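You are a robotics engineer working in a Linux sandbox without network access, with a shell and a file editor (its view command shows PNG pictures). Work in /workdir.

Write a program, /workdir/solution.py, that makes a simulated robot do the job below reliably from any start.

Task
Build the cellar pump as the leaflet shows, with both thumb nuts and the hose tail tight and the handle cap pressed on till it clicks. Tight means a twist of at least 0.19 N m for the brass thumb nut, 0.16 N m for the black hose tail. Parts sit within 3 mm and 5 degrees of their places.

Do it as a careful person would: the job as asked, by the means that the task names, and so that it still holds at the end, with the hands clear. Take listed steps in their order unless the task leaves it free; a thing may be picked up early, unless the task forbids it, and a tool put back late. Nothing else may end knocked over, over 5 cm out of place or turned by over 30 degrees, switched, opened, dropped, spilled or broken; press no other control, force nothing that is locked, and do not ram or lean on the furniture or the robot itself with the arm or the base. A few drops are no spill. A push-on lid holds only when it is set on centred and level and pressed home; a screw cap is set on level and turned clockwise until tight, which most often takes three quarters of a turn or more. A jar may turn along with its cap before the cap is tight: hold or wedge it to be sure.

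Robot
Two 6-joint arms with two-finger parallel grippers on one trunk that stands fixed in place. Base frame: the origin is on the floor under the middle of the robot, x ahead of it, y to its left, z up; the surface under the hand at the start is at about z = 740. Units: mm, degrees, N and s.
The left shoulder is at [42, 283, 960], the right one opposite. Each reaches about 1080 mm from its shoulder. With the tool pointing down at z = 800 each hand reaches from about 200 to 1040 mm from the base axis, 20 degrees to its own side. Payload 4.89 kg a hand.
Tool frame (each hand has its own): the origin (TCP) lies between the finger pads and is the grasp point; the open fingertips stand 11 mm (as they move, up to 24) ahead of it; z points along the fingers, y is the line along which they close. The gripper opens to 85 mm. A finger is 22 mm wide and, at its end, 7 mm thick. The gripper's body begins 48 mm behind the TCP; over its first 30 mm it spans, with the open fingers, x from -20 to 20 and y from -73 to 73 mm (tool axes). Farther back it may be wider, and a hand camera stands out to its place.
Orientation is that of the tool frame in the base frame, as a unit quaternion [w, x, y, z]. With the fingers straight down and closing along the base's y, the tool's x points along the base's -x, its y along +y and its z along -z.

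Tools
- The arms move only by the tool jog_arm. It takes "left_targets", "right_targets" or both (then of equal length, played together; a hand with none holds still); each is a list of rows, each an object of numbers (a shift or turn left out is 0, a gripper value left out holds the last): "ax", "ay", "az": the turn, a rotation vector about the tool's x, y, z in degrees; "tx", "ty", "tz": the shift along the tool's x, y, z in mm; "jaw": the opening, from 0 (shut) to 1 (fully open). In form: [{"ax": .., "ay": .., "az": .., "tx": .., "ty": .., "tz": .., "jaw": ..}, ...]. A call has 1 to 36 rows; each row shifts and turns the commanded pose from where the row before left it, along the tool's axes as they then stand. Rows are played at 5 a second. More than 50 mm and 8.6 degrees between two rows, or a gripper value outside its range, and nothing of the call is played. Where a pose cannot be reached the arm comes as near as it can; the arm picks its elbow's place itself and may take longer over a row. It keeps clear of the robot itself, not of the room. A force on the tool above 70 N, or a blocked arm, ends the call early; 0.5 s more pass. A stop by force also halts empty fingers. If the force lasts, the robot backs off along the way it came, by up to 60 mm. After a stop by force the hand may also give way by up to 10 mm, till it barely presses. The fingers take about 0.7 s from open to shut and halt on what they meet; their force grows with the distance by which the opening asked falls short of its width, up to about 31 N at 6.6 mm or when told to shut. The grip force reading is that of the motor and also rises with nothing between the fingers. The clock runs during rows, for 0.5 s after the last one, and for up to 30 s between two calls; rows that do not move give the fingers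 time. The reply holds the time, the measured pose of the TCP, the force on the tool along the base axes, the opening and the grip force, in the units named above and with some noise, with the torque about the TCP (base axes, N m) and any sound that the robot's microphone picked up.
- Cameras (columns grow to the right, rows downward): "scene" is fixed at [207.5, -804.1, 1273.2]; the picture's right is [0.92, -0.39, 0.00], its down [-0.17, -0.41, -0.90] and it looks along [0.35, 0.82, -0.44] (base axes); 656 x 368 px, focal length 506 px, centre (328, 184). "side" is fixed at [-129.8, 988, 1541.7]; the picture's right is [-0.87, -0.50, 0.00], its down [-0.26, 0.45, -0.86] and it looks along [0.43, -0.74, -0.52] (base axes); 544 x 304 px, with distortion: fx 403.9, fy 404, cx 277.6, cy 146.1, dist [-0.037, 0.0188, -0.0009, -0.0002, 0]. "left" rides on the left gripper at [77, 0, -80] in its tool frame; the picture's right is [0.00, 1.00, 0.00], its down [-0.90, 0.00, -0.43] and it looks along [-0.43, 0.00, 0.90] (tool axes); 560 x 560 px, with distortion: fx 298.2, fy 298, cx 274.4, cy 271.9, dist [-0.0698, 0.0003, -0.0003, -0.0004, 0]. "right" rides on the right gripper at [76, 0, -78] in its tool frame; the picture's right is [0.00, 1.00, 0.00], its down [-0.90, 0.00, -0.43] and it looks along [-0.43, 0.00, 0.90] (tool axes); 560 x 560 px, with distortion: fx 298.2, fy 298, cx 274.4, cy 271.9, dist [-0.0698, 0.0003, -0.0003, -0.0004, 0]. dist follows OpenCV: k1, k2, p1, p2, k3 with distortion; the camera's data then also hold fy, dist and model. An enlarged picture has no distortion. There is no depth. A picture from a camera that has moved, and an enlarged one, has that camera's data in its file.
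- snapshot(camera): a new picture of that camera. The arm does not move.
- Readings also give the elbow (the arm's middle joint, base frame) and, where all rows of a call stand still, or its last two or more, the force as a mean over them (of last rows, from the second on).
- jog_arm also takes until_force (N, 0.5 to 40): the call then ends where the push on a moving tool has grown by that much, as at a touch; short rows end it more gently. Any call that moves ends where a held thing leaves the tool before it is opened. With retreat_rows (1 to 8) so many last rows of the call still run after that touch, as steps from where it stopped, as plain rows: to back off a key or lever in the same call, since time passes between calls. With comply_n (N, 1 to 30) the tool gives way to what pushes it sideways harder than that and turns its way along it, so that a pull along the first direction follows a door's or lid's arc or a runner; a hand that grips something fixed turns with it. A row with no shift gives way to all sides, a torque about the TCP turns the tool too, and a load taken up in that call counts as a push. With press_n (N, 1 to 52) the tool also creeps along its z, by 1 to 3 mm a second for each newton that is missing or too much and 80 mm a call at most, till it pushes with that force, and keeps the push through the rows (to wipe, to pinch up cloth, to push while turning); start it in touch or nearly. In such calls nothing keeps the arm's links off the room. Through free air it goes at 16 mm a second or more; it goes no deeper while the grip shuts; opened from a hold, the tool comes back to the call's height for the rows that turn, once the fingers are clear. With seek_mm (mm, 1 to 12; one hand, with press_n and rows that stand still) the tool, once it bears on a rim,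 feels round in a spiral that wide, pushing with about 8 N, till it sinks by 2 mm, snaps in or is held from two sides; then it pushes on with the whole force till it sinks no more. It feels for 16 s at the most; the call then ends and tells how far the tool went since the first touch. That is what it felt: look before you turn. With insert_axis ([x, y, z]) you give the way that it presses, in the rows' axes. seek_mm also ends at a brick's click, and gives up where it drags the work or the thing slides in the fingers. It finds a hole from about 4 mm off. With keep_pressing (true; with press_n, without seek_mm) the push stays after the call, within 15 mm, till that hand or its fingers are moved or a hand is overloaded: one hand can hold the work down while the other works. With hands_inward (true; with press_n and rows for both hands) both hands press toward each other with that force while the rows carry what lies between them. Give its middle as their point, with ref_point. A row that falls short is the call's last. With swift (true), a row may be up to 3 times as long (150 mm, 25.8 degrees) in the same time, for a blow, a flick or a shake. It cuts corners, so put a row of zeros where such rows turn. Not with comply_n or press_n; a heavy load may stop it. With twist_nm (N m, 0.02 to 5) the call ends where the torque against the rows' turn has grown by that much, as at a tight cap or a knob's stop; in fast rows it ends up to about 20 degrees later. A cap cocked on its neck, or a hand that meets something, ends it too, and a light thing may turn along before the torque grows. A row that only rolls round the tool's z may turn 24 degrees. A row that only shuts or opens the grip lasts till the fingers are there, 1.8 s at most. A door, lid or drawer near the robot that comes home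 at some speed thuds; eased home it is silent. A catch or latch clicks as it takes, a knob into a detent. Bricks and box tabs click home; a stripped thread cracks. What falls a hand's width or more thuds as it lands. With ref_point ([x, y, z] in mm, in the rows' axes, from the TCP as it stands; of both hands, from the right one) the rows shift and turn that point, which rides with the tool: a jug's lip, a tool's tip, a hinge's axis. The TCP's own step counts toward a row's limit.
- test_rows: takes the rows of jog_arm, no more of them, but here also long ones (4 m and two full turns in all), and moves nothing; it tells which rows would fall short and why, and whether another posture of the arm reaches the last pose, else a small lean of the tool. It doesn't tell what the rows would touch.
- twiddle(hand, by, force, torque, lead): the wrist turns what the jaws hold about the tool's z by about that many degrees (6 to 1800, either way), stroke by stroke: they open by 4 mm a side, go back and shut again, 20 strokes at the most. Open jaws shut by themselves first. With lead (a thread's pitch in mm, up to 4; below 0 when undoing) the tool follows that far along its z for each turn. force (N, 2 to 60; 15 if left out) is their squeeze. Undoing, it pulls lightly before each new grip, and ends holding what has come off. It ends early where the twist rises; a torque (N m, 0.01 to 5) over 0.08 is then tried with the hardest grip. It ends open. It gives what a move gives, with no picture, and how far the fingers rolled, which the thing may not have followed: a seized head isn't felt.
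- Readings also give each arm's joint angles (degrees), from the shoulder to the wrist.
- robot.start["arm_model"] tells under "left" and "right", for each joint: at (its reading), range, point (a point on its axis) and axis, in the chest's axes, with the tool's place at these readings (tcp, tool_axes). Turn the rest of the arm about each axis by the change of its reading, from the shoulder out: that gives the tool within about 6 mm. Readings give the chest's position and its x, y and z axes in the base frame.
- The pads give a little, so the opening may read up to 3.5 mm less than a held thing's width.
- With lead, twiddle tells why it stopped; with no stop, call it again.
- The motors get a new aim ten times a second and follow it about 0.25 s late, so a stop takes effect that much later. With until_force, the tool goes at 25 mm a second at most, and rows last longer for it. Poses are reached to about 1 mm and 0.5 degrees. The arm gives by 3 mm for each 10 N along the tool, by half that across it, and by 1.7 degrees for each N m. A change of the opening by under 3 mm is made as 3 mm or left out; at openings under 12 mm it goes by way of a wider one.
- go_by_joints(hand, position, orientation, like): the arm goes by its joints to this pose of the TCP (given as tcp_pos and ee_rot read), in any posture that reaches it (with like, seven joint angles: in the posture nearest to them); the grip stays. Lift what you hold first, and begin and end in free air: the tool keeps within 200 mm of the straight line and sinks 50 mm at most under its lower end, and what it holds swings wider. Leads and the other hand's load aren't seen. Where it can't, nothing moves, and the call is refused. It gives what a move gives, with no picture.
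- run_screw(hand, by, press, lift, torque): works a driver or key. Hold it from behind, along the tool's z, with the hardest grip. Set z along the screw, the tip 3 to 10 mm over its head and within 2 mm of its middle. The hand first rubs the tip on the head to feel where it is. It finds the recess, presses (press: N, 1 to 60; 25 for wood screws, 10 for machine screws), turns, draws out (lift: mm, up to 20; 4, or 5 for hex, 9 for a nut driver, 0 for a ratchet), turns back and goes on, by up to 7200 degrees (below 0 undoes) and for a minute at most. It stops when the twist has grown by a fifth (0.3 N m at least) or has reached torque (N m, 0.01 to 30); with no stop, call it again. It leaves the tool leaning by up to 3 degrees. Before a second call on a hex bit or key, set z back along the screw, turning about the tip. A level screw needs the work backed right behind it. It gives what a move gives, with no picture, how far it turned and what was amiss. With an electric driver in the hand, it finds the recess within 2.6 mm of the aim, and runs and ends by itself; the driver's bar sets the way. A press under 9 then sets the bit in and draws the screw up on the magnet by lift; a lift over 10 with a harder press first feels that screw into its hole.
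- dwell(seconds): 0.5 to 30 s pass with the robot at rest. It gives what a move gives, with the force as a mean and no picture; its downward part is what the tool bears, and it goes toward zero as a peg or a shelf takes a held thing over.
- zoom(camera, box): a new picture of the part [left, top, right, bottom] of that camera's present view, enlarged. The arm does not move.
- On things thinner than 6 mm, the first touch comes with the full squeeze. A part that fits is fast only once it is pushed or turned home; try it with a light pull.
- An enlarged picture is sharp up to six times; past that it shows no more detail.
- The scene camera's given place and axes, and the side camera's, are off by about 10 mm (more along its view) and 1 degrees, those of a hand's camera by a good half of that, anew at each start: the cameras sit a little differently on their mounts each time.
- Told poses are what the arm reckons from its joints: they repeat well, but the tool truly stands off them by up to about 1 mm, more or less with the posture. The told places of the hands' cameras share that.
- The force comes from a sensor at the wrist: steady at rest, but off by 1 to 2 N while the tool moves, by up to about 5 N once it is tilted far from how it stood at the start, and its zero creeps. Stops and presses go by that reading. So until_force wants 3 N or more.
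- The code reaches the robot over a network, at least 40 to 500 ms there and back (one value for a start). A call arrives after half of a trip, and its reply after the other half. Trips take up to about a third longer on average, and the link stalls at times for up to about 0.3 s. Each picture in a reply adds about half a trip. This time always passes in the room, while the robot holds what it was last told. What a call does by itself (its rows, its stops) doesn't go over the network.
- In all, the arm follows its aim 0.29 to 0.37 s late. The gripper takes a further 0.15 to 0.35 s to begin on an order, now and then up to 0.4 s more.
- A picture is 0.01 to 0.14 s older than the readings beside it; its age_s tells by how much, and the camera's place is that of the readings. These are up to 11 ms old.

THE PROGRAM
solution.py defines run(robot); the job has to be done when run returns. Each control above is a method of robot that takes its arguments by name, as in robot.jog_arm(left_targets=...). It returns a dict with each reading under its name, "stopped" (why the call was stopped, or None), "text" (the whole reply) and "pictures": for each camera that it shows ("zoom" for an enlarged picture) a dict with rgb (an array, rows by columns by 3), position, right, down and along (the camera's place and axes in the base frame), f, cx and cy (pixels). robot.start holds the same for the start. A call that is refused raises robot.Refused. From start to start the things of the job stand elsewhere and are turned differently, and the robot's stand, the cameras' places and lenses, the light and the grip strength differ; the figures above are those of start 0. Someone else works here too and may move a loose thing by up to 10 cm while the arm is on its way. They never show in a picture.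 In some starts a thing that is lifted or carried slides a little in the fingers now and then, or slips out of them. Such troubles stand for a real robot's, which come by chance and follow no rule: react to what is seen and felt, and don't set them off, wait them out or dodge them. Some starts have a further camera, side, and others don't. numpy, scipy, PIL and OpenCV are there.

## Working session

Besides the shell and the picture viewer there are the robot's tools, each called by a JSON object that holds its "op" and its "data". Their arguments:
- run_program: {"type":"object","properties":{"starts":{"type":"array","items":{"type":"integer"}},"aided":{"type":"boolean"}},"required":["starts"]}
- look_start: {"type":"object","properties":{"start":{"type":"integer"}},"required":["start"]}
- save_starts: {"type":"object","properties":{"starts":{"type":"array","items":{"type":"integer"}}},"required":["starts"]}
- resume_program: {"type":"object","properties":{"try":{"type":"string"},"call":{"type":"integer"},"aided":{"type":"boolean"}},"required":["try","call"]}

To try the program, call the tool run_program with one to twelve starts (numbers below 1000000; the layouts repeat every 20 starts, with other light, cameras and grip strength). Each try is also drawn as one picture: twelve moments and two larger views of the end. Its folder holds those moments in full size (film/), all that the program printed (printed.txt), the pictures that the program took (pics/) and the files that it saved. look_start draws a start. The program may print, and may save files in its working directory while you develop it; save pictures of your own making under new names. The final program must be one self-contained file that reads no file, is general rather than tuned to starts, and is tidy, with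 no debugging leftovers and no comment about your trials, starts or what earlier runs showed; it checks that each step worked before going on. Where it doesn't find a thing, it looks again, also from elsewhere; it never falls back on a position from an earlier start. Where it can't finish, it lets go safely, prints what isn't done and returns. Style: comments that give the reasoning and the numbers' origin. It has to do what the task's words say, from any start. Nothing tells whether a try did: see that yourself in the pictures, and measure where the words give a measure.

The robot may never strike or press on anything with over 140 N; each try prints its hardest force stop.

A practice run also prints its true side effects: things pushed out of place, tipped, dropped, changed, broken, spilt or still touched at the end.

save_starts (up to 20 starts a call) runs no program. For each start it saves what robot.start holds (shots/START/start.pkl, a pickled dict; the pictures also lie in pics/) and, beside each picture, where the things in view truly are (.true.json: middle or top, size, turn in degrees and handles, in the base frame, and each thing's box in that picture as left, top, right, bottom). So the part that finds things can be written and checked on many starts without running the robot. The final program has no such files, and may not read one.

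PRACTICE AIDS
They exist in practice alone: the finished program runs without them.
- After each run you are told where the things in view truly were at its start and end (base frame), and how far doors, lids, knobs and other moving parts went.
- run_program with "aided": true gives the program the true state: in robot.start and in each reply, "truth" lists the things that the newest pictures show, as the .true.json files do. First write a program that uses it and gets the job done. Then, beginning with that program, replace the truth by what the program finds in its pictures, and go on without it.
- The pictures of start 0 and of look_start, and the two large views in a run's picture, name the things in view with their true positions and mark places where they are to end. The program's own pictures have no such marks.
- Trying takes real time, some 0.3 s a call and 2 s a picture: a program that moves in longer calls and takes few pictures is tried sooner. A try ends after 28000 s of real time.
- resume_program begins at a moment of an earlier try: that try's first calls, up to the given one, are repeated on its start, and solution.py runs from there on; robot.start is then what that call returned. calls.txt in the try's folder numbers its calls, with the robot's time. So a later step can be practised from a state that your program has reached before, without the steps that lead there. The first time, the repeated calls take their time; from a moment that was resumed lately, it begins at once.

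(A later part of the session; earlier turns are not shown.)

```bash
cd /workdir; cat dev/head.py dev/p1_geom.py dev/p2_parts.py
```

```text
from functools import lru_cache

import cv2
import numpy as np
from numpy.linalg import inv, norm
from scipy.optimize import least_squares
from scipy.spatial.transform import Rotation

# ------------------------------------------------------------------ poses (4 x 4, mm and degrees)

UP = np.array([0.0, 0.0, 1.0])


def unit(v):
    v = np.asarray(v, float)
    return v / np.maximum(norm(v, axis=-1, keepdims=True), 1e-12)


def shift(x=0.0, y=0.0, z=0.0):
    T = np.eye(4)
    T[:3, 3] = x, y, z
    return T


def turn(x=0.0, y=0.0, z=0.0):
    """The pose turned by the rotation vector (x, y, z)."""
    T = np.eye(4)
    T[:3, :3] = cv2.Rodrigues(np.radians([float(x), float(y), float(z)]))[0]
    return T


def rotvec(T):
    return Rotation.from_matrix(T[:3, :3]).as_rotvec(degrees=True)


def place(T, points):
    return np.asarray(points, float) @ T[:3, :3].T + T[:3, 3]


def angle(a, b):
    return float(np.degrees(np.arctan2(norm(np.cross(a, b)), np.dot(a, b))))


def swing(a, b):
    """The shortest turn that takes direction a to direction b."""
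    axis = np.cross(a, b)
    if norm(axis) < 1e-9:
        axis = np.cross(a, [0.6, 0.8, 0.0])
    return turn(*unit(axis) * angle(a, b))


def about(point, T):
    """The turn T carried out about a point."""
    return shift(*point) @ T @ shift(*-np.asarray(point, float))


def heading(v):
    return float(np.degrees(np.arctan2(v[1], v[0])))


def wrap(a, period=360.0):
    return (a + period / 2) % period - period / 2


def best_first(choices):
    """Sorts tuples that begin with their merit."""
    return sorted(choices, key=lambda choice: -choice[0])


def best_of(choices):
    return best_first(choices)[0]


# ------------------------------------------------------------------ shapes


def segment(a, b, step):
    """Points along a straight edge, and its direction at each."""
    a, b = np.asarray(a, float), np.asarray(b, float)
    n = max(1, round(norm(b - a) / step))
    return a + np.outer((np.arange(n) + 0.5) / n, b - a), np.tile(unit(b - a), (n, 1))


class Lathe:
    """A turned solid: outer and inner profile as (radius, height) pairs from the bottom up.
    Its rims between the two `dull` heights do not show in pictures."""

    CELL = 0.125  # mm to a cell of the distance table over radius and height

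    def __init__(self, outer, inner=(), at=np.eye(4), dull=(0, 0)):
        self.outer, self.inner = np.array(outer, float), np.array(inner, float).reshape(-1, 2)
        self.at, self.back = at, inv(at)
        self.rims = [(r, z) for r, z in np.vstack([self.outer, self.inner]) if not dull[0] < z < dull[1]]
        self.low = np.array([0.0, self.outer[0, 1] - 2])
        self.high = self.outer.max(0) + 2
        closing = self.inner[::-1] if len(self.inner) else self.outer[[-1, 0]] * [0, 1]
        section = np.zeros(((self.high - self.low) / self.CELL + 2).astype(int)[::-1], np.uint8)
        corners = (np.vstack([self.outer, closing]) - self.low) / self.CELL
        cv2.fillPoly(section, [np.round(corners).astype(np.int32)], 1)
        out, deep = (cv2.distanceTransform(m, cv2.DIST_L2, 5) for m in (1 - section, section))
        self.table = (out - np.maximum(deep - 1, 0)) * self.CELL

    def distance(self, points):
        p = place(self.back, points)
        r, z = np.hypot(p[..., 0], p[..., 1]), p[..., 2]
        rc, zc = np.minimum(r, self.high[0]), np.clip(z, self.low[1], self.high[1])
        cell = self.table[((zc - self.low[1]) / self.CELL + 0.5).astype(int),
                          (rc / self.CELL + 0.5).astype(int)]
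        return cell + np.hypot(r - rc, z - zc)

    def edges(self, eye, step):
        """Its rims, and the outlines of its walls as seen from the eye."""
        ex, ey, ez = place(self.back, eye)
        found = []
        for r, z in self.rims:
            a = np.linspace(0, 2 * np.pi, max(10, round(2 * np.pi * r / step)), endpoint=False)
            c, s = np.cos(a), np.sin(a)
            found.append((np.c_[r * c, r * s, np.full(len(a), z)], np.c_[-s, c, 0 * a]))
        for (r0, z0), (r1, z1) in zip(self.outer, self.outer[1:]):
            if z1 - z0 > 1.5:
                # The line of sight grazes the cone where its radius at the eye's height
                # equals the eye's distance from the axis along that meridian.
                graze = (r0 + (r1 - r0) * (ez - z0) / (z1 - z0)) / max(np.hypot(ex, ey), 1e-6)
                for side in (-1, 1) if abs(graze) < 0.9 else ():
                    a = np.arctan2(ey, ex) + side * np.arccos(graze)
                    c, s = np.cos(a), np.sin(a)
                    found.append(segment((r0 * c, r0 * s, z0), (r1 * c, r1 * s, z1), step))
        return [(place(self.at, p), t @ self.at[:3, :3].T) for p, t in found]

    def skin(self, step):
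        """Points all over its outside."""
        profile = np.vstack([self.outer[:1] * [0, 1], self.outer, self.outer[-1:] * [0, 1]])
        if len(self.inner):
            profile[[0, -1]] = self.inner[[0, -1]]
        rings = np.vstack([profile] + [segment(a, b, step)[0] for a, b in zip(profile, profile[1:])
                                       if norm(b - a) > step])
        return place(self.at, [(r * np.cos(a), r * np.sin(a), z) for r, z in rings
                               for a in np.linspace(0, 2 * np.pi, int(2 * np.pi * r / step) + 2)])


class Prism:
    """A convex outline (anticlockwise) drawn up from one height to another."""

    def __init__(self, outline, low, high, at=np.eye(4), sides=None):
        self.outline, self.low, self.high = np.array(outline, float), low, high
        self.at, self.back = at, inv(at)
        self.sides = list(zip(self.outline, np.roll(self.outline, -1, 0)))
        along = unit([b - a for a, b in self.sides])
        self.normals = np.c_[along[:, 1], -along[:, 0]]
        self.offsets = (self.normals * self.outline).sum(1)
        self.shown = self.sides if sides is None else [self.sides[i] for i in sides]

    def distance(self, points):
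        x, y, z = np.moveaxis(place(self.back, points), -1, 0)
        far = np.maximum(self.low - z, z - self.high)
        for (nx, ny), offset in zip(self.normals, self.offsets):
            far = np.maximum(far, x * nx + y * ny - offset)
        return far

    def edges(self, eye, step):
        found = [segment((*a, z), (*b, z), step) for z in (self.low, self.high) for a, b in self.shown]
        return [(place(self.at, p), t @ self.at[:3, :3].T) for p, t in found]

    def skin(self, step):
        """Points all over its sides."""
        rim = np.vstack([self.outline] + [segment(a, b, step)[0] for a, b in self.sides])
        heights = np.linspace(self.low, self.high, int((self.high - self.low) / step) + 2)
        return place(self.at, [(x, y, z) for x, y in rim for z in heights])


class Placed:
    """Solids that stand at a pose, as one solid."""

    def __init__(self, solids, at):
        self.solids, self.at, self.back = solids, at, inv(at)

    def distance(self, points):
        return distance(self.solids, place(self.back, points))

    def edges(self, eye, step):
        points, tangents = edges(self.solids, place(self.back, eye), step)
        return [(place(self.at, points), tangents @ self.at[:3, :3].T)]

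    def skin(self, step):
        return place(self.at, skin(self.solids, step))


def box(x0, x1, y0, y1, z0, z1, sides=None):
    (x0, x1), (y0, y1) = sorted((x0, x1)), sorted((y0, y1))
    return Prism([(x0, y0), (x1, y0), (x1, y1), (x0, y1)], z0, z1, sides=sides)


def tube(outer, inner, low, high, x=0.0, y=0.0):
    bore = [(inner, low), (inner, high)] if inner else ()
    return Lathe([(outer, low), (outer, high)], bore, shift(x, y))


def rod(a, b, radius):
    a, b = np.array(a, float), np.array(b, float)
    return Lathe([(radius, 0), (radius, norm(b - a))], at=shift(*a) @ swing(UP, b - a), dull=(-np.inf, np.inf))


def distance(solids, points):
    """About how far each point is from the nearest of the solids; below 0 inside."""
    return np.min([solid.distance(points) for solid in solids], axis=0)


def skin(solids, step):
    return np.vstack([solid.skin(step) for solid in solids])


def edges(solids, eye, step):
    found = [edge for solid in solids for edge in solid.edges(eye, step)]
    return np.vstack([p for p, _ in found]), np.vstack([t for _, t in found])


def hidden(solids, points, eye):
    """Which points the solids hide from the eye. Each line of sight is walked in steps as long
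    as the free room round it, and of 0.7 mm at least."""
    ray, left = unit(eye - points), norm(eye - points, axis=1)
    gone, blocked = np.full(len(points), 0.7), np.zeros(len(points), bool)
    live = np.arange(len(points))
    for count in range(40):
        if not len(live):
            break
        room = distance(solids, points[live] + ray[live] * gone[live, None])
        blocked[live] = room < -0.15
        gone[live] += np.maximum(room, 0.7 + 0.1 * count)
        live = live[~blocked[live] & (gone[live] < left[live])]
    return blocked
# ------------------------------------------------------------------ the kit
# Sizes were measured on enlarged pictures of the parts. A part's frame has its origin in the
# middle of its underside and z up its axis. On the built pump x runs along the two studs and
# -y points along the foot's arrow, where the leaflet has the outlet and the motor's label.

STUD, OUTLET = 66.0, 68.0  # the studs' and the outlet's distance from the pump's axis
BOARD = 12.0  # the work board's thickness
ON_BUSH = 57.6  # the TCP's height over the foot's underside when the shut fingertips touch its bush
ARROW = np.array([0.0, -35.0, 9.7])  # the yellow arrow on the foot
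TABLE = 740.0  # about the height of the bench top, as the task gives it


class Part:
    def __init__(self, name, solids, colour, area, period=None, share=0.8):
        """area: the square mm that it covers from above, and share: how much of it has its colour.
        period: the turn (degrees) after which it looks the same; None if it is round."""
        self.name, self.solids, self.colour, self.period = name, solids, colour, period
        self.area, self.share = area, share
        self.skin = skin(solids, 4.0)
        self.few = self.skin[::len(self.skin) // 60 + 1]
        self.height = float(self.skin[:, 2].max())
        self.middle = np.array([0.0, 0.0, self.height / 2])
        self.radius = float(norm(self.skin - self.middle, axis=1).max())

    def flipped(self, T):
        return T @ about(self.middle, turn(y=180))

    def alike(self, T, like):
        """Of the poses in which it looks as at T, the nearest to another."""
        if self in REVERSIBLE and T[:3, 2] @ like[:3, 2] < 0:
            T = self.flipped(T)
        spin = heading((inv(T) @ swing(like[:3, 2], T[:3, 2]) @ like)[:3, 0])
        return T @ turn(z=spin - wrap(spin, self.period) if self.period else spin)

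    def apart(self, a, b):
        """The mm and the degrees between two of its poses."""
        return norm(place(a, self.middle) - place(b, self.middle)), norm(rotvec(inv(b) @ self.alike(a, b)))


FOOT = Part('pump foot', [
    Prism([(82.7, -21.2), (82.7, 21.2), (30.5, 49.3), (-30.5, 49.3),
           (-82.7, 21.2), (-82.7, -21.2), (-30.5, -49.3), (30.5, -49.3)], 0, 9.1),
    Lathe([(24.3, 9.7), (24.3, 11.8), (22.4, 13.8)]),
    Lathe([(7, 13.8), (7, 33.8)], [(3.1, 13.8), (3.1, 32.3), (4.55, 33.8)]),
    *[tube(9, 0, 9.7, 29.4, x) for x in (-STUD, STUD)],
    *[Lathe([(3, 29.4), (3, 77), (2.2, 78)], at=shift(x)) for x in (-STUD, STUD)]], 'black', 12000, 180)
STRAINER = Part('strainer ring', [
    Lathe([(29, 0), (29, 19.8)], [(26.1, 0), (24.9, 1.2), (24.9, 18.6), (26.1, 19.8)])], 'steel', 700, share=0.5)
CASING = Part('casing', [
    Lathe([(35.9, 0), (35.9, 24)], [(10.9, 0), (10.9, 2.9), (26.9, 2.9), (26.9, 22.6), (27.9, 24)]),
    Lathe([(15, 0), (15, 44)], [(6.55, 0), (6.55, 42), (8.6, 44)], shift(y=-OUTLET)),
    box(-11.8, 11.8, -58, -34, 1, 20, (1, 3)),
    *[tube(12, 3.55, 0, 23.8, x) for x in (-STUD, STUD)],
    *[box(35 * s, 58 * s, -8.9, 8.9, 0, 23.8, (0, 2)) for s in (-1, 1)]], 'yellow', 6000, 360)
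SHAFT = Part('shaft', [Lathe([(2.2, 0), (3, 0.8), (3, 65.2), (2.2, 66)])], 'white', 100, share=0.4)
IMPELLER = Part('impeller', [
    Lathe([(23.4, 0), (23.4, 2.4), (9.9, 2.4), (9.9, 16), (9.9, 43)], [(3.35, 0), (3.35, 43)])], 'red', 1700, share=0.45)
SEAL = Part('sealing ring', [
    Lathe([(25.2, 0), (26.5, 4.9), (29.5, 4.9), (29.5, 8)], [(21.9, 0), (21.9, 8)])], 'blue', 1200)
# The soft seal lifts only when squeezed to 47 mm or less; it then narrows, but grows no longer.
# The fingers end about 1 mm short of the opening that is asked.
SEAL_SQUEEZE = 40.0
SQUEEZED_SEAL = Part(SEAL.name, [Placed(SEAL.solids, np.diag([1, (SEAL_SQUEEZE + 1) / 59, 1, 1]))], 'blue', 850)
MOTOR = Part('motor', [
    Lathe([(33.9, 0), (33.9, 5.9), (27.9, 5.9), (27.9, 79), (27.1, 80), (24.9, 80), (24.9, 86.4), (23.3, 88)]),
    *[tube(12, 3.7, 0, 5.9, x) for x in (-STUD, STUD)],
    *[box(33 * s, 58 * s, -8.8, 8.8, 0, 5.9, (0, 2)) for s in (-1, 1)]], 'black', 5000, 180, 0.6)
NUT = Part('thumb nut', [
    Lathe([(8, 0), (8, 5), (12.8, 5), (12.8, 16)], [(3.3, 0), (3.3, 16)])], 'brass', 480)
POPPET = Part('valve poppet', [
    Lathe([(4.75, 0), (5.95, 1.2), (5.95, 12), (10.5, 12), (10.5, 14.9), (9.9, 15.5), (5, 15.5), (5, 27.8), (3.8, 29)])],
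    'green', 340)
TAIL = Part('hose tail', [
    Lathe([(19.6, 0), (19.6, 21), (15, 21), (9.35, 31), (9.35, 34), (10.95, 34), (9.35, 42),
           (10.95, 42), (9.35, 50), (10.95, 50), (9.35, 59)],
          [(17, 0), (15.5, 2), (15.5, 18), (6.9, 26), (6.9, 59)], dull=(25, 55))], 'black', 1500)
CAP = Part('handle cap', [
    Lathe([(29, 0), (29, 11), (24, 16)]), rod((-12.8, 0, 38.2), (12.8, 0, 38.2), 4),
    *[rod((19 * s, 0, 16), (19 * s, 0, 32.3), 4) for s in (-1, 1)],
    *[rod((19 * s, 0, 32.3), (12.8 * s, 0, 38.2), 4) for s in (-1, 1)]], 'yellow', 2600, 180)

REVERSIBLE = (STRAINER, SHAFT)  # the same either way up

# Where a part that lies is taken across its axis: the height of the fingers' middle on it, its width
# there, and how far their tips pass its axis. The first leave its upper end free for the other hand.
CROSS_GRIPS = {TAIL: [(10, 38.5, 10), (19, 38.5, 10)], POPPET: [(-2, 11.8, 6), (6, 21, 6), (13.4, 21, 6)],
               SHAFT: [(16, 6, 2.5), (33, 6, 2.5)], IMPELLER: [(1, 46.8, 10)], STRAINER: [(-4, 58, 10), (10, 58, 10)],
               NUT: [(-7, 16, 7), (10, 25.6, 7)], MOTOR: [(26, 55.8, 10)], CAP: [(0, 58, 10)]}

# What is glued to the work board, in the frame of the foot that stands in its nest: the board,
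# the nest's four strips, the shaft's block, the low block beside it and the seal's two rails.
SHAFT_HOME = shift(150, -65)
SHAFT_BLOCK = box(134, 166, -81, -49, 0, 26)
FIXTURES = [box(-350, 350, -120, 200, -BOARD, 0),
            *[box(-20, 20, 50 * s, 59 * s, 0, 7) for s in (-1, 1)],
            *[box(82 * s, 91 * s, -20, 20, 0, 7) for s in (-1, 1)],
            SHAFT_BLOCK, box(197, 227, -80, -50, 0, 10),
            *[box(-150 + 13 * s, -150 + 22 * s, 99, 167, 0, 9) for s in (-1, 1)]]


def ground(points, blocks):
    """The height of the bench, or of the highest of these blocks, under each point."""
    return np.max([np.where(block.distance(points * [1, 1, 0] + UP * block.high) < 0.01, block.high, -BOARD)
                   for block in blocks], axis=0)


# The bench top, and the room that is left to the leaflet's stand and the wall behind the board.
BENCH = [box(-1200, 1200, -600, 700, -100, -BOARD),
         Prism([(212, -BOARD), (700, -BOARD), (700, 270), (418, 270)], -270, 270,
               turn(z=90) @ turn(x=90)),
         box(-1200, 1200, 420, 700, -BOARD, 400)]


def tip_depth(gap):
    """How far the fingertips stand ahead of the TCP: they swing on links 57 mm long."""
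    return float(np.sqrt(57.15 ** 2 - (gap / 2 - 5.2) ** 2) - 32.5)


@lru_cache(maxsize=None)
def fingers(gap):
    """The palm and the fingers in the tool frame, at an opening of so many whole mm."""
    tip, half = tip_depth(gap), gap / 2
    knuckle = (61 + 14 * (gap / 85) ** 0.7, -65 - 0.3 * gap)
    links = [(half + 1, tip - 38), (5, -80), (knuckle[0], knuckle[1] - 7), (knuckle[0], knuckle[1] + 6),
             (half + 32, tip - 45), (half + 13, tip - 38)]
    solids = [box(-19, 19, -24, 24, -105, -49)]
    for s in (-1, 1):
        solids += [box(-11, 11, s * half, s * (half + 7), tip - 38, tip),
                   box(-8, 8, s * (half + 7), s * (half + 13), tip - 38, tip - 6),
                   Prism(links, -17, 17, turn(z=90 * s) @ turn(x=90))]
    return solids


# The gripper's base, the camera with its bracket, and the box on the side opposite.
WRIST = [tube(38, 0, -160, -103), box(62, 99, -15, 15, -120, -84), box(38, 62, -6, 6, -130, -104),
         box(-54, -29, -22, 22, -123, -85)]


@lru_cache(maxsize=None)
def gripper_skin(gap):
    return skin(fingers(gap) + WRIST, 5.0)
```

```bash
cd /workdir; cat dev/p3_vision.py dev/p4_hand.py
```

```text
# ------------------------------------------------------------------ pictures and model fitting


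def gradients(rgb, blur):
    """The products xx, xy and yy of a picture's slopes. The root lifts the faint edges within black parts."""
    smooth = cv2.GaussianBlur(np.sqrt(rgb.astype(np.float32) + 20) * 20, (0, 0), blur)
    gx = cv2.Sobel(smooth, cv2.CV_32F, 1, 0, scale=0.125)
    gy = cv2.Sobel(smooth, cv2.CV_32F, 0, 1, scale=0.125)
    return np.dstack([(gx * gx).mean(2), (gx * gy).mean(2), (gy * gy).mean(2)])


class View:
    """One undistorted picture with its camera's pose (x right, y down, z along the view)."""

    def __init__(self, picture, correction=np.eye(4)):
        self.told = np.eye(4)
        axes = np.column_stack([picture['right'], picture['down'], picture['along']])
        self.told[:3, :3] = Rotation.from_matrix(axes).as_matrix()
        self.told[:3, 3] = picture['position']
        self.camera = self.told @ correction
        # Pixel i covers i to i + 1 in the camera's data; arrays index its middle.
        self.f, self.centre = picture['f'], np.array([picture['cx'], picture['cy']]) - 0.5
        self.rgb = np.ascontiguousarray(picture['rgb'])
        self.size = np.array(self.rgb.shape[1::-1])
        self.tensor = gradients(self.rgb, 1.0)
        self.grain = float(np.sqrt(np.median(self.tensor[..., 0] + self.tensor[..., 2])))

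    @property
    def eye(self):
        return self.camera[:3, 3]

    def pixels(self, points):
        p = place(inv(self.camera), points)
        return self.centre + self.f * p[..., :2] / np.maximum(p[..., 2:], 1e-3)

    def scale(self, point):
        """Pixels to the millimetre at this point."""
        return self.f / place(inv(self.camera), point)[2]

    def shows(self, points, border=3):
        uv = self.pixels(points)
        return ((uv > border) & (uv < self.size - 1 - border)).all(-1)

    def on_plane(self, pixel, z):
        ray = self.camera[:3, :3] @ np.r_[(np.asarray(pixel) - self.centre) / self.f, 1.0]
        return self.eye + ray * (z - self.eye[2]) / ray[2]

    def seen_edges(self, solids, T, step, screens=()):
        """The model's edge points and directions, in its own frame, that this picture can show."""
        eye = place(inv(T), self.eye)
        points, tangents = edges(solids, eye, step)
        keep = self.shows(place(T, points))
        for others, at in [(solids, T), *screens]:
            local = inv(at) @ T
            keep[keep] = ~hidden(others, place(local, points[keep]), place(local, eye))
        return points[keep], tangents[keep]

    def normals(self, points, tangents):
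        along = unit(self.pixels(points + 0.1 * tangents) - self.pixels(points))
        return np.c_[-along[:, 1], along[:, 0]]

    def strength(self, uv, normals):
        """How much more the picture changes across an edge than along it, at these pixels."""
        uv = uv.astype(np.float32)
        xx, xy, yy = np.moveaxis(cv2.remap(self.tensor, uv[..., 0], uv[..., 1], cv2.INTER_LINEAR), -1, 0)
        nx, ny = normals[:, :1], normals[:, 1:]
        across = np.maximum(xx * nx * nx + 2 * xy * nx * ny + yy * ny * ny, 0)
        return np.sqrt(across) - 2 * np.sqrt(np.maximum(xx + yy - across, 0))

    def match(self, points, tangents, sigma):
        """For each model point the offset (px) to the picture's edges within about sigma (px),
        how sure that is (0 to 1), and the change of the offset with the point's place."""
        uv, normals = self.pixels(points), self.normals(points, tangents)
        offsets = np.arange(-np.ceil(3 * sigma + 1), np.ceil(3 * sigma + 1) + 1)
        s = self.strength(uv[:, None] + normals[:, None] * offsets[:, None], normals)
        left, middle, right = s[:, :-2], s[:, 1:-1], s[:, 2:]
        peak = (middle > left) & (middle >= right) & (middle > 0)
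        where = offsets[1:-1] + 0.5 * (left - right) / np.minimum(left - 2 * middle + right, -1e-6)
        where = np.where(peak, where, 0)
        clear = middle ** 2 / (middle ** 2 + (2.5 * self.grain + 0.4) ** 2)
        weight = peak * clear * np.exp(-0.5 * (where / sigma) ** 2)
        p = place(inv(self.camera), points)
        slope = np.c_[normals, -(normals * p[:, :2]).sum(1) / p[:, 2]] * (self.f / p[:, 2:])
        return ((weight * where).sum(1) / (weight.sum(1) + 1e-9), weight.max(1),
                slope @ self.camera[:3, :3].T)


# One picture tells little of a thing's distance and lean, and clutter draws a fit astray. So each
# is held to what the thing can do, in mm along three axes and degrees about them:
LEVEL = ((8, 8, 0.2), (0.1, 0.1, 8))  # slide and turn on what it stands on,
RESTING = ((3, 3, 1), 4)  # also lean a little,
FREE = (2, 3)  # be a little off in any way,
GUIDED = ((0.5, 0.5, 3), (1.5, 1.5, 3))  # stay high on the pump,
PINCHED = ((0.5, 0.4, 2), (0.5, 2, 1))  # slide and swing between the pads (tool axes).


def fit(solids, T, views, reach, trust, screens=(), axes=np.eye(3)):
    """Moves a model from pose T till its edges lie on those in the views.

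    Edges are first sought about `reach` mm round the model's, then ever closer. `trust` tells
    how far (mm, degrees; one number or one for each of the axes) the true pose may be from T, and
    holds what the views leave open.
    Gives the pose and the share of the model's edges that each view bears out."""
    start = T
    root = np.kron(np.eye(2), axes) / np.concatenate([np.broadcast_to(each, 3) for each in trust])
    stiffness = root @ root.T
    sigmas = np.geomspace(reach, 0.2, int(2.5 * np.log(reach / 0.2)) + 2)
    for stage, sigma in enumerate(sigmas):
        if stage % 3 == 0:
            steps = [max(0.6, 3.5 / view.scale(T[:3, 3])) for view in views]
            seen = [view.seen_edges(solids, T, step, screens) for view, step in zip(views, steps)]
            if sum(len(points) for points, _ in seen) < 12:
                return T, [0.0] * len(views)
            middle = np.vstack([points for points, _ in seen]).mean(0)
        for _ in range(3):
            pivot = place(T, middle)
            normal = stiffness.copy()
            pull = stiffness @ np.r_[place(start, middle) - pivot, rotvec(start @ inv(T))]
            support = []
            for view, step, (points, tangents) in zip(views, steps, seen):
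                if len(points) < 6:
                    support.append(0.0)
                    continue
                points, scale = place(T, points), view.scale(pivot)
                offset, sure, slope = view.match(points, tangents @ T[:3, :3].T, max(sigma * scale, 0.9))
                rows = np.c_[slope, np.radians(np.cross(points - pivot, slope))]
                # Each 5 mm of edge counts as one measurement, good to 0.1 mm plus 0.3 px.
                weight = sure * step / 5 / ((0.1 + 0.3 * sigma) * scale + 0.3) ** 2
                normal += rows.T @ (rows * weight[:, None])
                pull += rows.T @ (weight * offset)
                support.append(float(sure.mean()))
            move = np.linalg.solve(normal, pull)
            T = shift(*move[:3]) @ about(pivot, turn(*move[3:])) @ T
    return T, support


# Hue (degrees), saturation, and brightness against the picture's upper quartile, each from and to. They
# are wide, for any light; the wood has hues of 28 to 43 and a saturation of 0.4 at most.
COLOURS = {'yellow': (40, 70, 0.5, 1, 0.3, 9), 'brass': (28, 100, 0.22, 1, 0.2, 9),
           'red': (335, 375, 0.3, 1, 0.1, 9), 'green': (95, 170, 0.25, 1, 0.2, 9),
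           'blue': (205, 240, 0.45, 1, 0.3, 9), 'black': (0, 360, 0, 0.5, 0, 0.65),
           'steel': (0, 360, 0, 0.33, 0.4, 9), 'white': (0, 360, 0, 0.25, 0.8, 9)}


@lru_cache(maxsize=None)
def outline(part, azimuth, elevation):
    """A part's visible edge points and their directions, as seen from afar."""
    eye = part.middle + place(turn(z=azimuth) @ turn(y=-elevation), [450, 0, 0])
    points, tangents = edges(part.solids, eye, max(2.0, part.radius / 8))
    seen = ~hidden(part.solids, points, eye)
    return points[seen], tangents[seen]


class Sketch:
    """A view at about a pixel to the millimetre, as maps of colours and of edges in eight
    directions, over which the outline of a part can be slid. The hand's own fingers are left out."""

    def __init__(self, view, hand):
        self.view, self.shrink = view, min(1.0, 1.1 / view.scale(view.on_plane(view.size / 2, TABLE)))
        rgb = cv2.resize(view.rgb, None, fx=self.shrink, fy=self.shrink, interpolation=cv2.INTER_AREA)
        self.size = np.array(rgb.shape[1::-1])
        self.open = np.ones(rgb.shape[:2], np.uint8)
        for solid in fingers(round(hand.gap))[1:]:
            corners = np.clip(self.pixels(place(hand.tool, solid.skin(100))), -5000, 5000)
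            cv2.fillConvexPoly(self.open, cv2.convexHull(corners.astype(np.int32)), 0)
        self.hsv = cv2.cvtColor(cv2.blur(rgb, (2, 2)).astype(np.float32) / 255, cv2.COLOR_RGB2HSV)
        self.hsv[..., 2] /= np.percentile(self.hsv[..., 2], 75)
        xx, xy, yy = np.moveaxis(gradients(rgb, 0.8), -1, 0)
        floor = 2 * np.sqrt(np.median(xx + yy)) + 2.5
        maps = []
        for a in np.arange(8) * np.pi / 8:
            across = np.maximum(xx * np.cos(a) ** 2 + xy * np.sin(2 * a) + yy * np.sin(a) ** 2, 0)
            edge = np.maximum(np.sqrt(across) - 1.2 * np.sqrt(np.maximum(xx + yy - across, 0)), 0) ** 2
            maps.append(cv2.GaussianBlur(cv2.dilate(edge / (edge + floor ** 2), np.ones((3, 3))), (0, 0), 1.0))
        # Clutter, which has edges every way, counts for less.
        self.maps = (np.array(maps) - 0.5 * np.mean(maps, axis=0)) * self.open
        self.masks = {}

    def pixels(self, points):
        return (self.view.pixels(points) + 0.5) * self.shrink - 0.5

    def spread(self, points, steps):
        """Rows and columns of these points when they are shifted by each of the steps, both ways."""
        u, v = np.round(self.pixels(points)).astype(int).T
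        return (np.clip(v[:, None, None] + steps[:, None], 0, self.size[1] - 1),
                np.clip(u[:, None, None] + steps, 0, self.size[0] - 1))

    def mask(self, colour):
        if colour not in self.masks:
            hue0, hue1, sat0, sat1, value0, value1 = COLOURS[colour]
            hue, sat, value = np.moveaxis(self.hsv, -1, 0)
            self.masks[colour] = self.open * (((hue - hue0) % 360 <= hue1 - hue0) & (sat >= sat0) & (sat <= sat1)
                                              & (value >= value0) & (value <= value1)).astype(np.float32)
        return self.masks[colour]

    def area(self, colour, point, reach):
        """How many square mm of this colour show within `reach` of a point."""
        scale = self.view.scale(point) * self.shrink
        (u0, v0), (u1, v1) = (np.maximum(self.pixels(point) + way * reach * scale, 0).astype(int) for way in (-1, 1))
        return self.mask(colour)[v0:v1, u0:u1].sum() / scale ** 2

    def coloured(self, part, T, steps=np.array([0])):
        """From 0.2 to 1, how well the picture has a part's colour where it would be."""
        share = self.mask(part.colour)[self.spread(place(T, part.few), steps)].mean(0)
        return np.minimum(1, 0.2 + share / part.share)

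    def slide(self, part, T, reach):
        """Slides a part from pose T by up to `reach` mm, on the level, to where its outline and its
        colour suit the picture best. Gives a mark for that (up to about 0.6) and the pose."""
        sight = place(inv(T), self.view.eye) - part.middle
        azimuth, elevation = heading(sight), 10 * round(9 - angle(sight, UP) / 10)
        if part.period:
            points, tangents = outline(part, 20 * round(azimuth % part.period / 20), elevation)
            facing = T @ turn(z=azimuth - azimuth % part.period)
        else:
            points, tangents = outline(part, 0, elevation)
            facing = T @ turn(z=azimuth)
        points, middle = place(facing, points), place(T, part.middle)
        normals = self.view.normals(points, tangents @ facing[:3, :3].T)
        directions = np.round(np.arctan2(normals[:, 1], normals[:, 0]) * 8 / np.pi).astype(int) % 8
        scale = self.view.scale(middle) * self.shrink
        steps = np.arange(-round(reach * scale), round(reach * scale) + 1, 2 if reach > 8 else 1)
        marks = (self.maps[(directions[:, None, None], *self.spread(points, steps))].mean(0)
                 * self.coloured(part, T, steps))
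        row, column = np.unravel_index(marks.argmax(), marks.shape)
        moved = self.view.on_plane(self.view.pixels(middle) + steps[[column, row]] / self.shrink, middle[2])
        T = shift(*moved - middle) @ T
        return marks.max() * self.view.shows(place(T, part.few), 0).mean() ** 2, T


def search(part, sketches, spots, poses, free=lambda T: True):
    """The four likeliest poses of a part within 20 mm of these spots, the best first. poses(spot)
    tells how it may lie there, and free(T) whether there is room for it. The second pass takes up
    the best places anew, as the ground there may be higher or lower than at the spots."""
    for reach, distinct in ((20, (25, 360)), (7, (15, 25))):
        found, best = [], []
        for spot in spots:
            showing = [sketch for sketch in sketches if sketch.view.shows(spot, 0)
                       and sketch.area(part.colour, spot, 20 + part.radius / 2) > part.share * part.area / 4]
            if showing:
                found += [sketch.slide(part, T, reach) for T in poses(spot) for sketch in showing]
        for _, T in best_first(found)[:400]:
            if len(best) < 4 and all((np.array(part.apart(T, other)) > distinct).any() for other in best) and free(T):
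                best.append(T)
        spots = [place(T, part.middle) for T in best]
    return best
# ------------------------------------------------------------------ one arm with its gripper and camera

DOWN = turn(y=180)  # fingers straight down, the camera on the side of the robot
ROW_KEYS = ('tx', 'ty', 'tz', 'ax', 'ay', 'az')
STILL = {'tx': 0.0}
GIVE = np.array([0.15, 0.15, 0.3])  # mm that the tool gives for each newton, along its axes
# Joint limits that keep clear of the stretched and the folded elbow, of the wrist's flip and of
# the hand meeting its own forearm.
SOFT_LIMITS = np.array([(-160, 160), (-85, 105), (-1, 1), (10, 152), (0, 200), (20, 160), (-168, 168)])


class Trouble(Exception):
    """Something did not go as planned; the step is taken up again from a new look."""


def opening(gap):
    return {'jaw': float(np.clip(gap / 85, 0, 1))}


def posture(T):
    """A tool pose as place, lean from straight down (two numbers) and turn about its own axis."""
    lean = swing(-UP, T[:3, 2])
    return np.r_[T[:3, 3], rotvec(lean)[:2], heading((inv(lean) @ T @ DOWN)[:3, 0])]


def tool_at(x, y, z, lean_x=0.0, lean_y=0.0, yaw=0.0):
    return shift(x, y, z) @ turn(lean_x, lean_y) @ turn(z=yaw) @ DOWN


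class Hand:
    def __init__(self, robot, side):
        self.robot, self.side = robot, side
        self.sign = 1 if side == 'left' else -1
        self.read(robot.start)
        model = robot.start['arm_model'][side]
        self.zero, self.pivots, self.axes = (np.array(model[k], float) for k in ('at', 'point', 'axis'))
        self.pivots += robot.start['chest position']
        self.zero_tool = self.aim = self.tool
        ranges = np.array(model['range'], float)
        self.limits = np.maximum(SOFT_LIMITS[:, 0], ranges[:, 0]), np.minimum(SOFT_LIMITS[:, 1], ranges[:, 1])
        self.lens = robot.start['pictures'][side]
        self.mount = inv(self.tool) @ View(self.lens).told
        self.correction = np.eye(4)  # from the camera's told pose to its true one
        self.clicked = False  # whether a click was heard while this hand moved

    def read(self, reply):
        w, *xyz = reply[f'{self.side}_ee_rot']
        self.tool = shift(*reply[f'{self.side}_tcp_pos'])
        self.tool[:3, :3] = Rotation.from_quat([*xyz, w]).as_matrix()
        self.joints = np.array(reply[f'{self.side}_joint angles'], float)
        self.force = np.array(reply[f'{self.side}_ft_force'], float)
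        self.torque = np.array(reply[f'{self.side}_ft_torque'], float)
        self.gap = float(reply[f'{self.side}_finger_gap'])
        self.squeeze = float(reply[f'{self.side}_gripper_force'])
        return reply

    # ---- kinematics

    def chain(self, joints):
        """The tool's pose, and a point on each joint's axis and its direction."""
        T, pivots, axes = np.eye(4), [], []
        for pivot, axis, change in zip(self.pivots, self.axes, joints - self.zero):
            pivots.append(place(T, pivot))
            axes.append(T[:3, :3] @ axis)
            step = turn(*axis * change)
            step[:3, 3] = pivot - step[:3, :3] @ pivot
            T = T @ step
        return T @ self.zero_tool, np.array(pivots), np.array(axes)

    def bones(self, joints):
        """Points along the middle of the forearm, the wrist and the gripper."""
        T, pivots, _ = self.chain(joints)
        corners = [*pivots[3:], T[:3, 3]]
        return np.vstack([np.linspace(a, b, 8) for a, b in zip(corners, corners[1:])])

    def solve(self, goal, joints):
        """The joint angles for a pose near to that of the given ones; None if there are none."""
        for _ in range(12):
            T, pivots, axes = self.chain(joints)
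            spin = cv2.Rodrigues(goal[:3, :3] @ T[:3, :3].T)[0].ravel()
            error = np.r_[goal[:3, 3] - T[:3, 3], 200 * spin]
            if norm(error) < 2:
                return joints
            J = np.c_[np.cross(axes, T[:3, 3] - pivots), 200 * axes].T
            change = np.degrees(J.T @ np.linalg.solve(J @ J.T + 25 * np.eye(6), error))
            joints = joints + change * min(1.0, 25 / np.abs(change).max())
        return None

    def line(self, start, joints, goal):
        """A straight way from start to goal, as (first posture, last posture, last joints), turning
        whichever way round the wrist allows; None if the arm cannot follow it."""
        a, b = posture(start), posture(goal)
        short = wrap(b[5] - a[5])
        slack = np.minimum(self.limits[0], joints - 1), np.maximum(self.limits[1], joints + 1)
        for yaw in (short, short - np.copysign(360, short)):
            b[5], q = a[5] + yaw, joints
            count = 1 + int(max(norm((b - a)[:3]) / 90, norm((b - a)[3:5]) / 15, abs(yaw) / 45))
            for u in np.arange(1, count + 1) / count:
                q = self.solve(tool_at(*a + (b - a) * u), q)
                if q is None or (q < slack[0]).any() or (q > slack[1]).any():
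                    break
            else:
                return a, b.copy(), q
        return None

    def reach(self, goal):
        """The joint angles at a pose, coming from where the arm stood at first; None if out of reach."""
        way = self.line(self.zero_tool, self.zero, goal)
        return None if way is None else way[2]

    # ---- moving

    def jog(self, rows, **options):
        reply = self.robot.jog_arm(**{f'{self.side}_targets': rows}, **options)
        self.follow(rows, reply)
        return reply

    def follow(self, rows, reply):
        """Keeps track of the commanded pose, on which the next rows build. The arm comes to rest
        up to 0.5 mm off it, so one reading tells it only roughly."""
        self.read(reply)
        self.clicked |= any(sound in str(reply.get('heard')) for sound in ('snap', 'click'))
        start = self.aim
        for row in rows:
            step = [row.get(key, 0.0) for key in ROW_KEYS]
            self.aim = self.aim @ shift(*step[:3]) @ turn(*step[3:])
        relaxed = self.tool @ shift(*-GIVE * (self.force @ self.tool[:3, :3]) * (norm(self.force) > 3))
        off = inv(self.aim) @ relaxed
        lost = reply['stopped'] or norm(off[:3, 3]) > 2 or norm(rotvec(off)) > 1
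        far = norm(self.aim[:3, 3] - start[:3, 3]) > 100
        self.aim = relaxed if lost else (self.aim @ shift(*off[:3, 3] * (0.8 if far else 0.3))
                                         @ turn(*rotvec(off) * 0.3))

    def rows_through(self, poses, start=None):
        steps = [inv(a) @ b for a, b in zip([self.aim if start is None else start, *poses], poses)]
        return [dict(zip(ROW_KEYS, map(float, np.r_[step[:3, 3], rotvec(step)]))) for step in steps]

    def glide(self, stops, speed=1.0):
        """A pose for each row of a way through free air: straight from stop to stop, easing in and
        out, at up to 80 mm and 18 degrees a row."""
        poses, at, joints = [], self.aim, self.joints
        for stop in stops:
            way = self.line(at, joints, stop)
            if way is None:
                raise Trouble(f'the {self.side} arm cannot reach a pose')
            a, b, joints = way
            length = max(norm((b - a)[:3]) / 80, (norm((b - a)[3:5]) + abs(b[5] - a[5])) / 18) / speed
            pace, at = np.array([0.25]), stop
            while pace.sum() < length:
                row = np.arange(len(pace) + 1)
                pace = np.minimum(1, 0.25 + 0.35 * np.minimum(row, row[::-1]))
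            poses += [tool_at(*a + (b - a) * u) for u in np.cumsum(pace) / pace.sum()]
        return poses

    def go(self, *stops, speed=1.0, gap=None):
        """Moves through the stops; the fingers take this opening on the way."""
        play({self: self.glide(stops, speed)}, gap)

    def settle(self, goal, within=0.6):
        """Goes to the goal, and again till the readings have it close enough across the tool."""
        for _ in range(4):
            if norm((inv(goal) @ self.tool)[:3, 3] * [1, 1, 0.4]) < within and norm(rotvec(inv(goal) @ self.tool)) < 0.5:
                break
            self.go(goal)

    def feel(self, force, *legs):
        """Moves along legs, each a goal and the mm to a row, till the push has grown by `force`.
        Tells whether it has. A stop takes 0.35 s, in which 1.5 mm a row add 9 N."""
        poses, start = [], self.aim
        for goal, step in legs:
            rest = inv(start) @ goal
            count = 1 + int(max(norm(rest[:3, 3]) / step, norm(rotvec(rest)) / 4))
            poses += [start @ shift(*rest[:3, 3] * u) @ turn(*rotvec(rest) * u)
                      for u in np.arange(1, count + 1) / count]
            start = goal
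        return any(self.jog(self.rows_through(poses[first:first + 35]) + [STILL], until_force=force)['stopped']
                   for first in range(0, len(poses), 35))

    def jaws(self, gap, *stops):
        """Opens or shuts the fingers, and when they are there goes through the stops."""
        self.jog([opening(gap), *self.rows_through(self.glide(stops, 0.4)), STILL])

    def holds(self, width):
        """Whether there is a thing this wide between the fingers; even the soft seal takes 1 N."""
        return abs(self.gap - width) < 3.8 and self.squeeze > 0.45

    # ---- looking

    def camera_over(self, point, away, lean_x=0.0, lean_y=0.0, yaw=0.0, inward=0.0):
        """The tool pose from which the camera sees the point `away` mm off: straight along the
        tool, or by `inward` degrees toward the fingers."""
        sight = place(turn(y=-inward), UP * away)
        return tool_at(*point, lean_x, lean_y, yaw) @ shift(*-self.mount[:3, 3] - sight)

    def eye(self, tool=None):
        return ((self.tool if tool is None else tool) @ self.mount @ self.correction)[:3, 3]

    def look(self, points, border=8.0):
        """An enlarged picture of the room round these points."""
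        p = place(inv(self.tool @ self.mount @ self.correction), np.atleast_2d(points))
        depth = np.maximum(p[:, 2:], 20)
        xy = np.clip(p[:, :2] / depth, -1.2, 1.2)
        bent = xy * (1 + self.lens['dist'][0] * (xy * xy).sum(1, keepdims=True))
        uv = [self.lens['cx'], self.lens['cy']] + self.lens['f'] * bent
        side = min(self.lens['rgb'].shape[:2])
        # Past six times an enlarged picture shows no more.
        half = np.clip(np.ptp(uv, axis=0).max() / 2 + border * self.lens['f'] / depth.mean(),
                       side / 11, side / 2)
        middle = np.clip((uv.min(0) + uv.max(0)) / 2, half, side - half)
        return self.picture([int(round(c)) for c in (*middle - half, *middle + half)])

    def picture(self, frame):
        return View(self.robot.zoom(camera=self.side, box=frame)['pictures']['zoom'], self.correction)


def play(ways, gap=None):
    """Plays the poses of one hand or of both together, 35 rows to a call."""
    longest = max(map(len, ways.values()))
    for first in range(0, longest, 35):
        count = min(35, longest - first) + 1
        rows = {hand: (hand.rows_through(poses[first:first + 35]) + [STILL] * count)[:count]
                for hand, poses in ways.items()}
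        for hand in ways if gap else ():
            rows[hand][count // 3] = {**rows[hand][count // 3], **opening(gap)}
        robot = next(iter(ways)).robot
        reply = robot.jog_arm(swift=True, **{f'{hand.side}_targets': rows[hand] for hand in ways})
        for hand in ways:
            hand.follow(rows[hand], reply)
        if reply['stopped']:
            raise Trouble(f"an arm was stopped: {reply['stopped']}")
```

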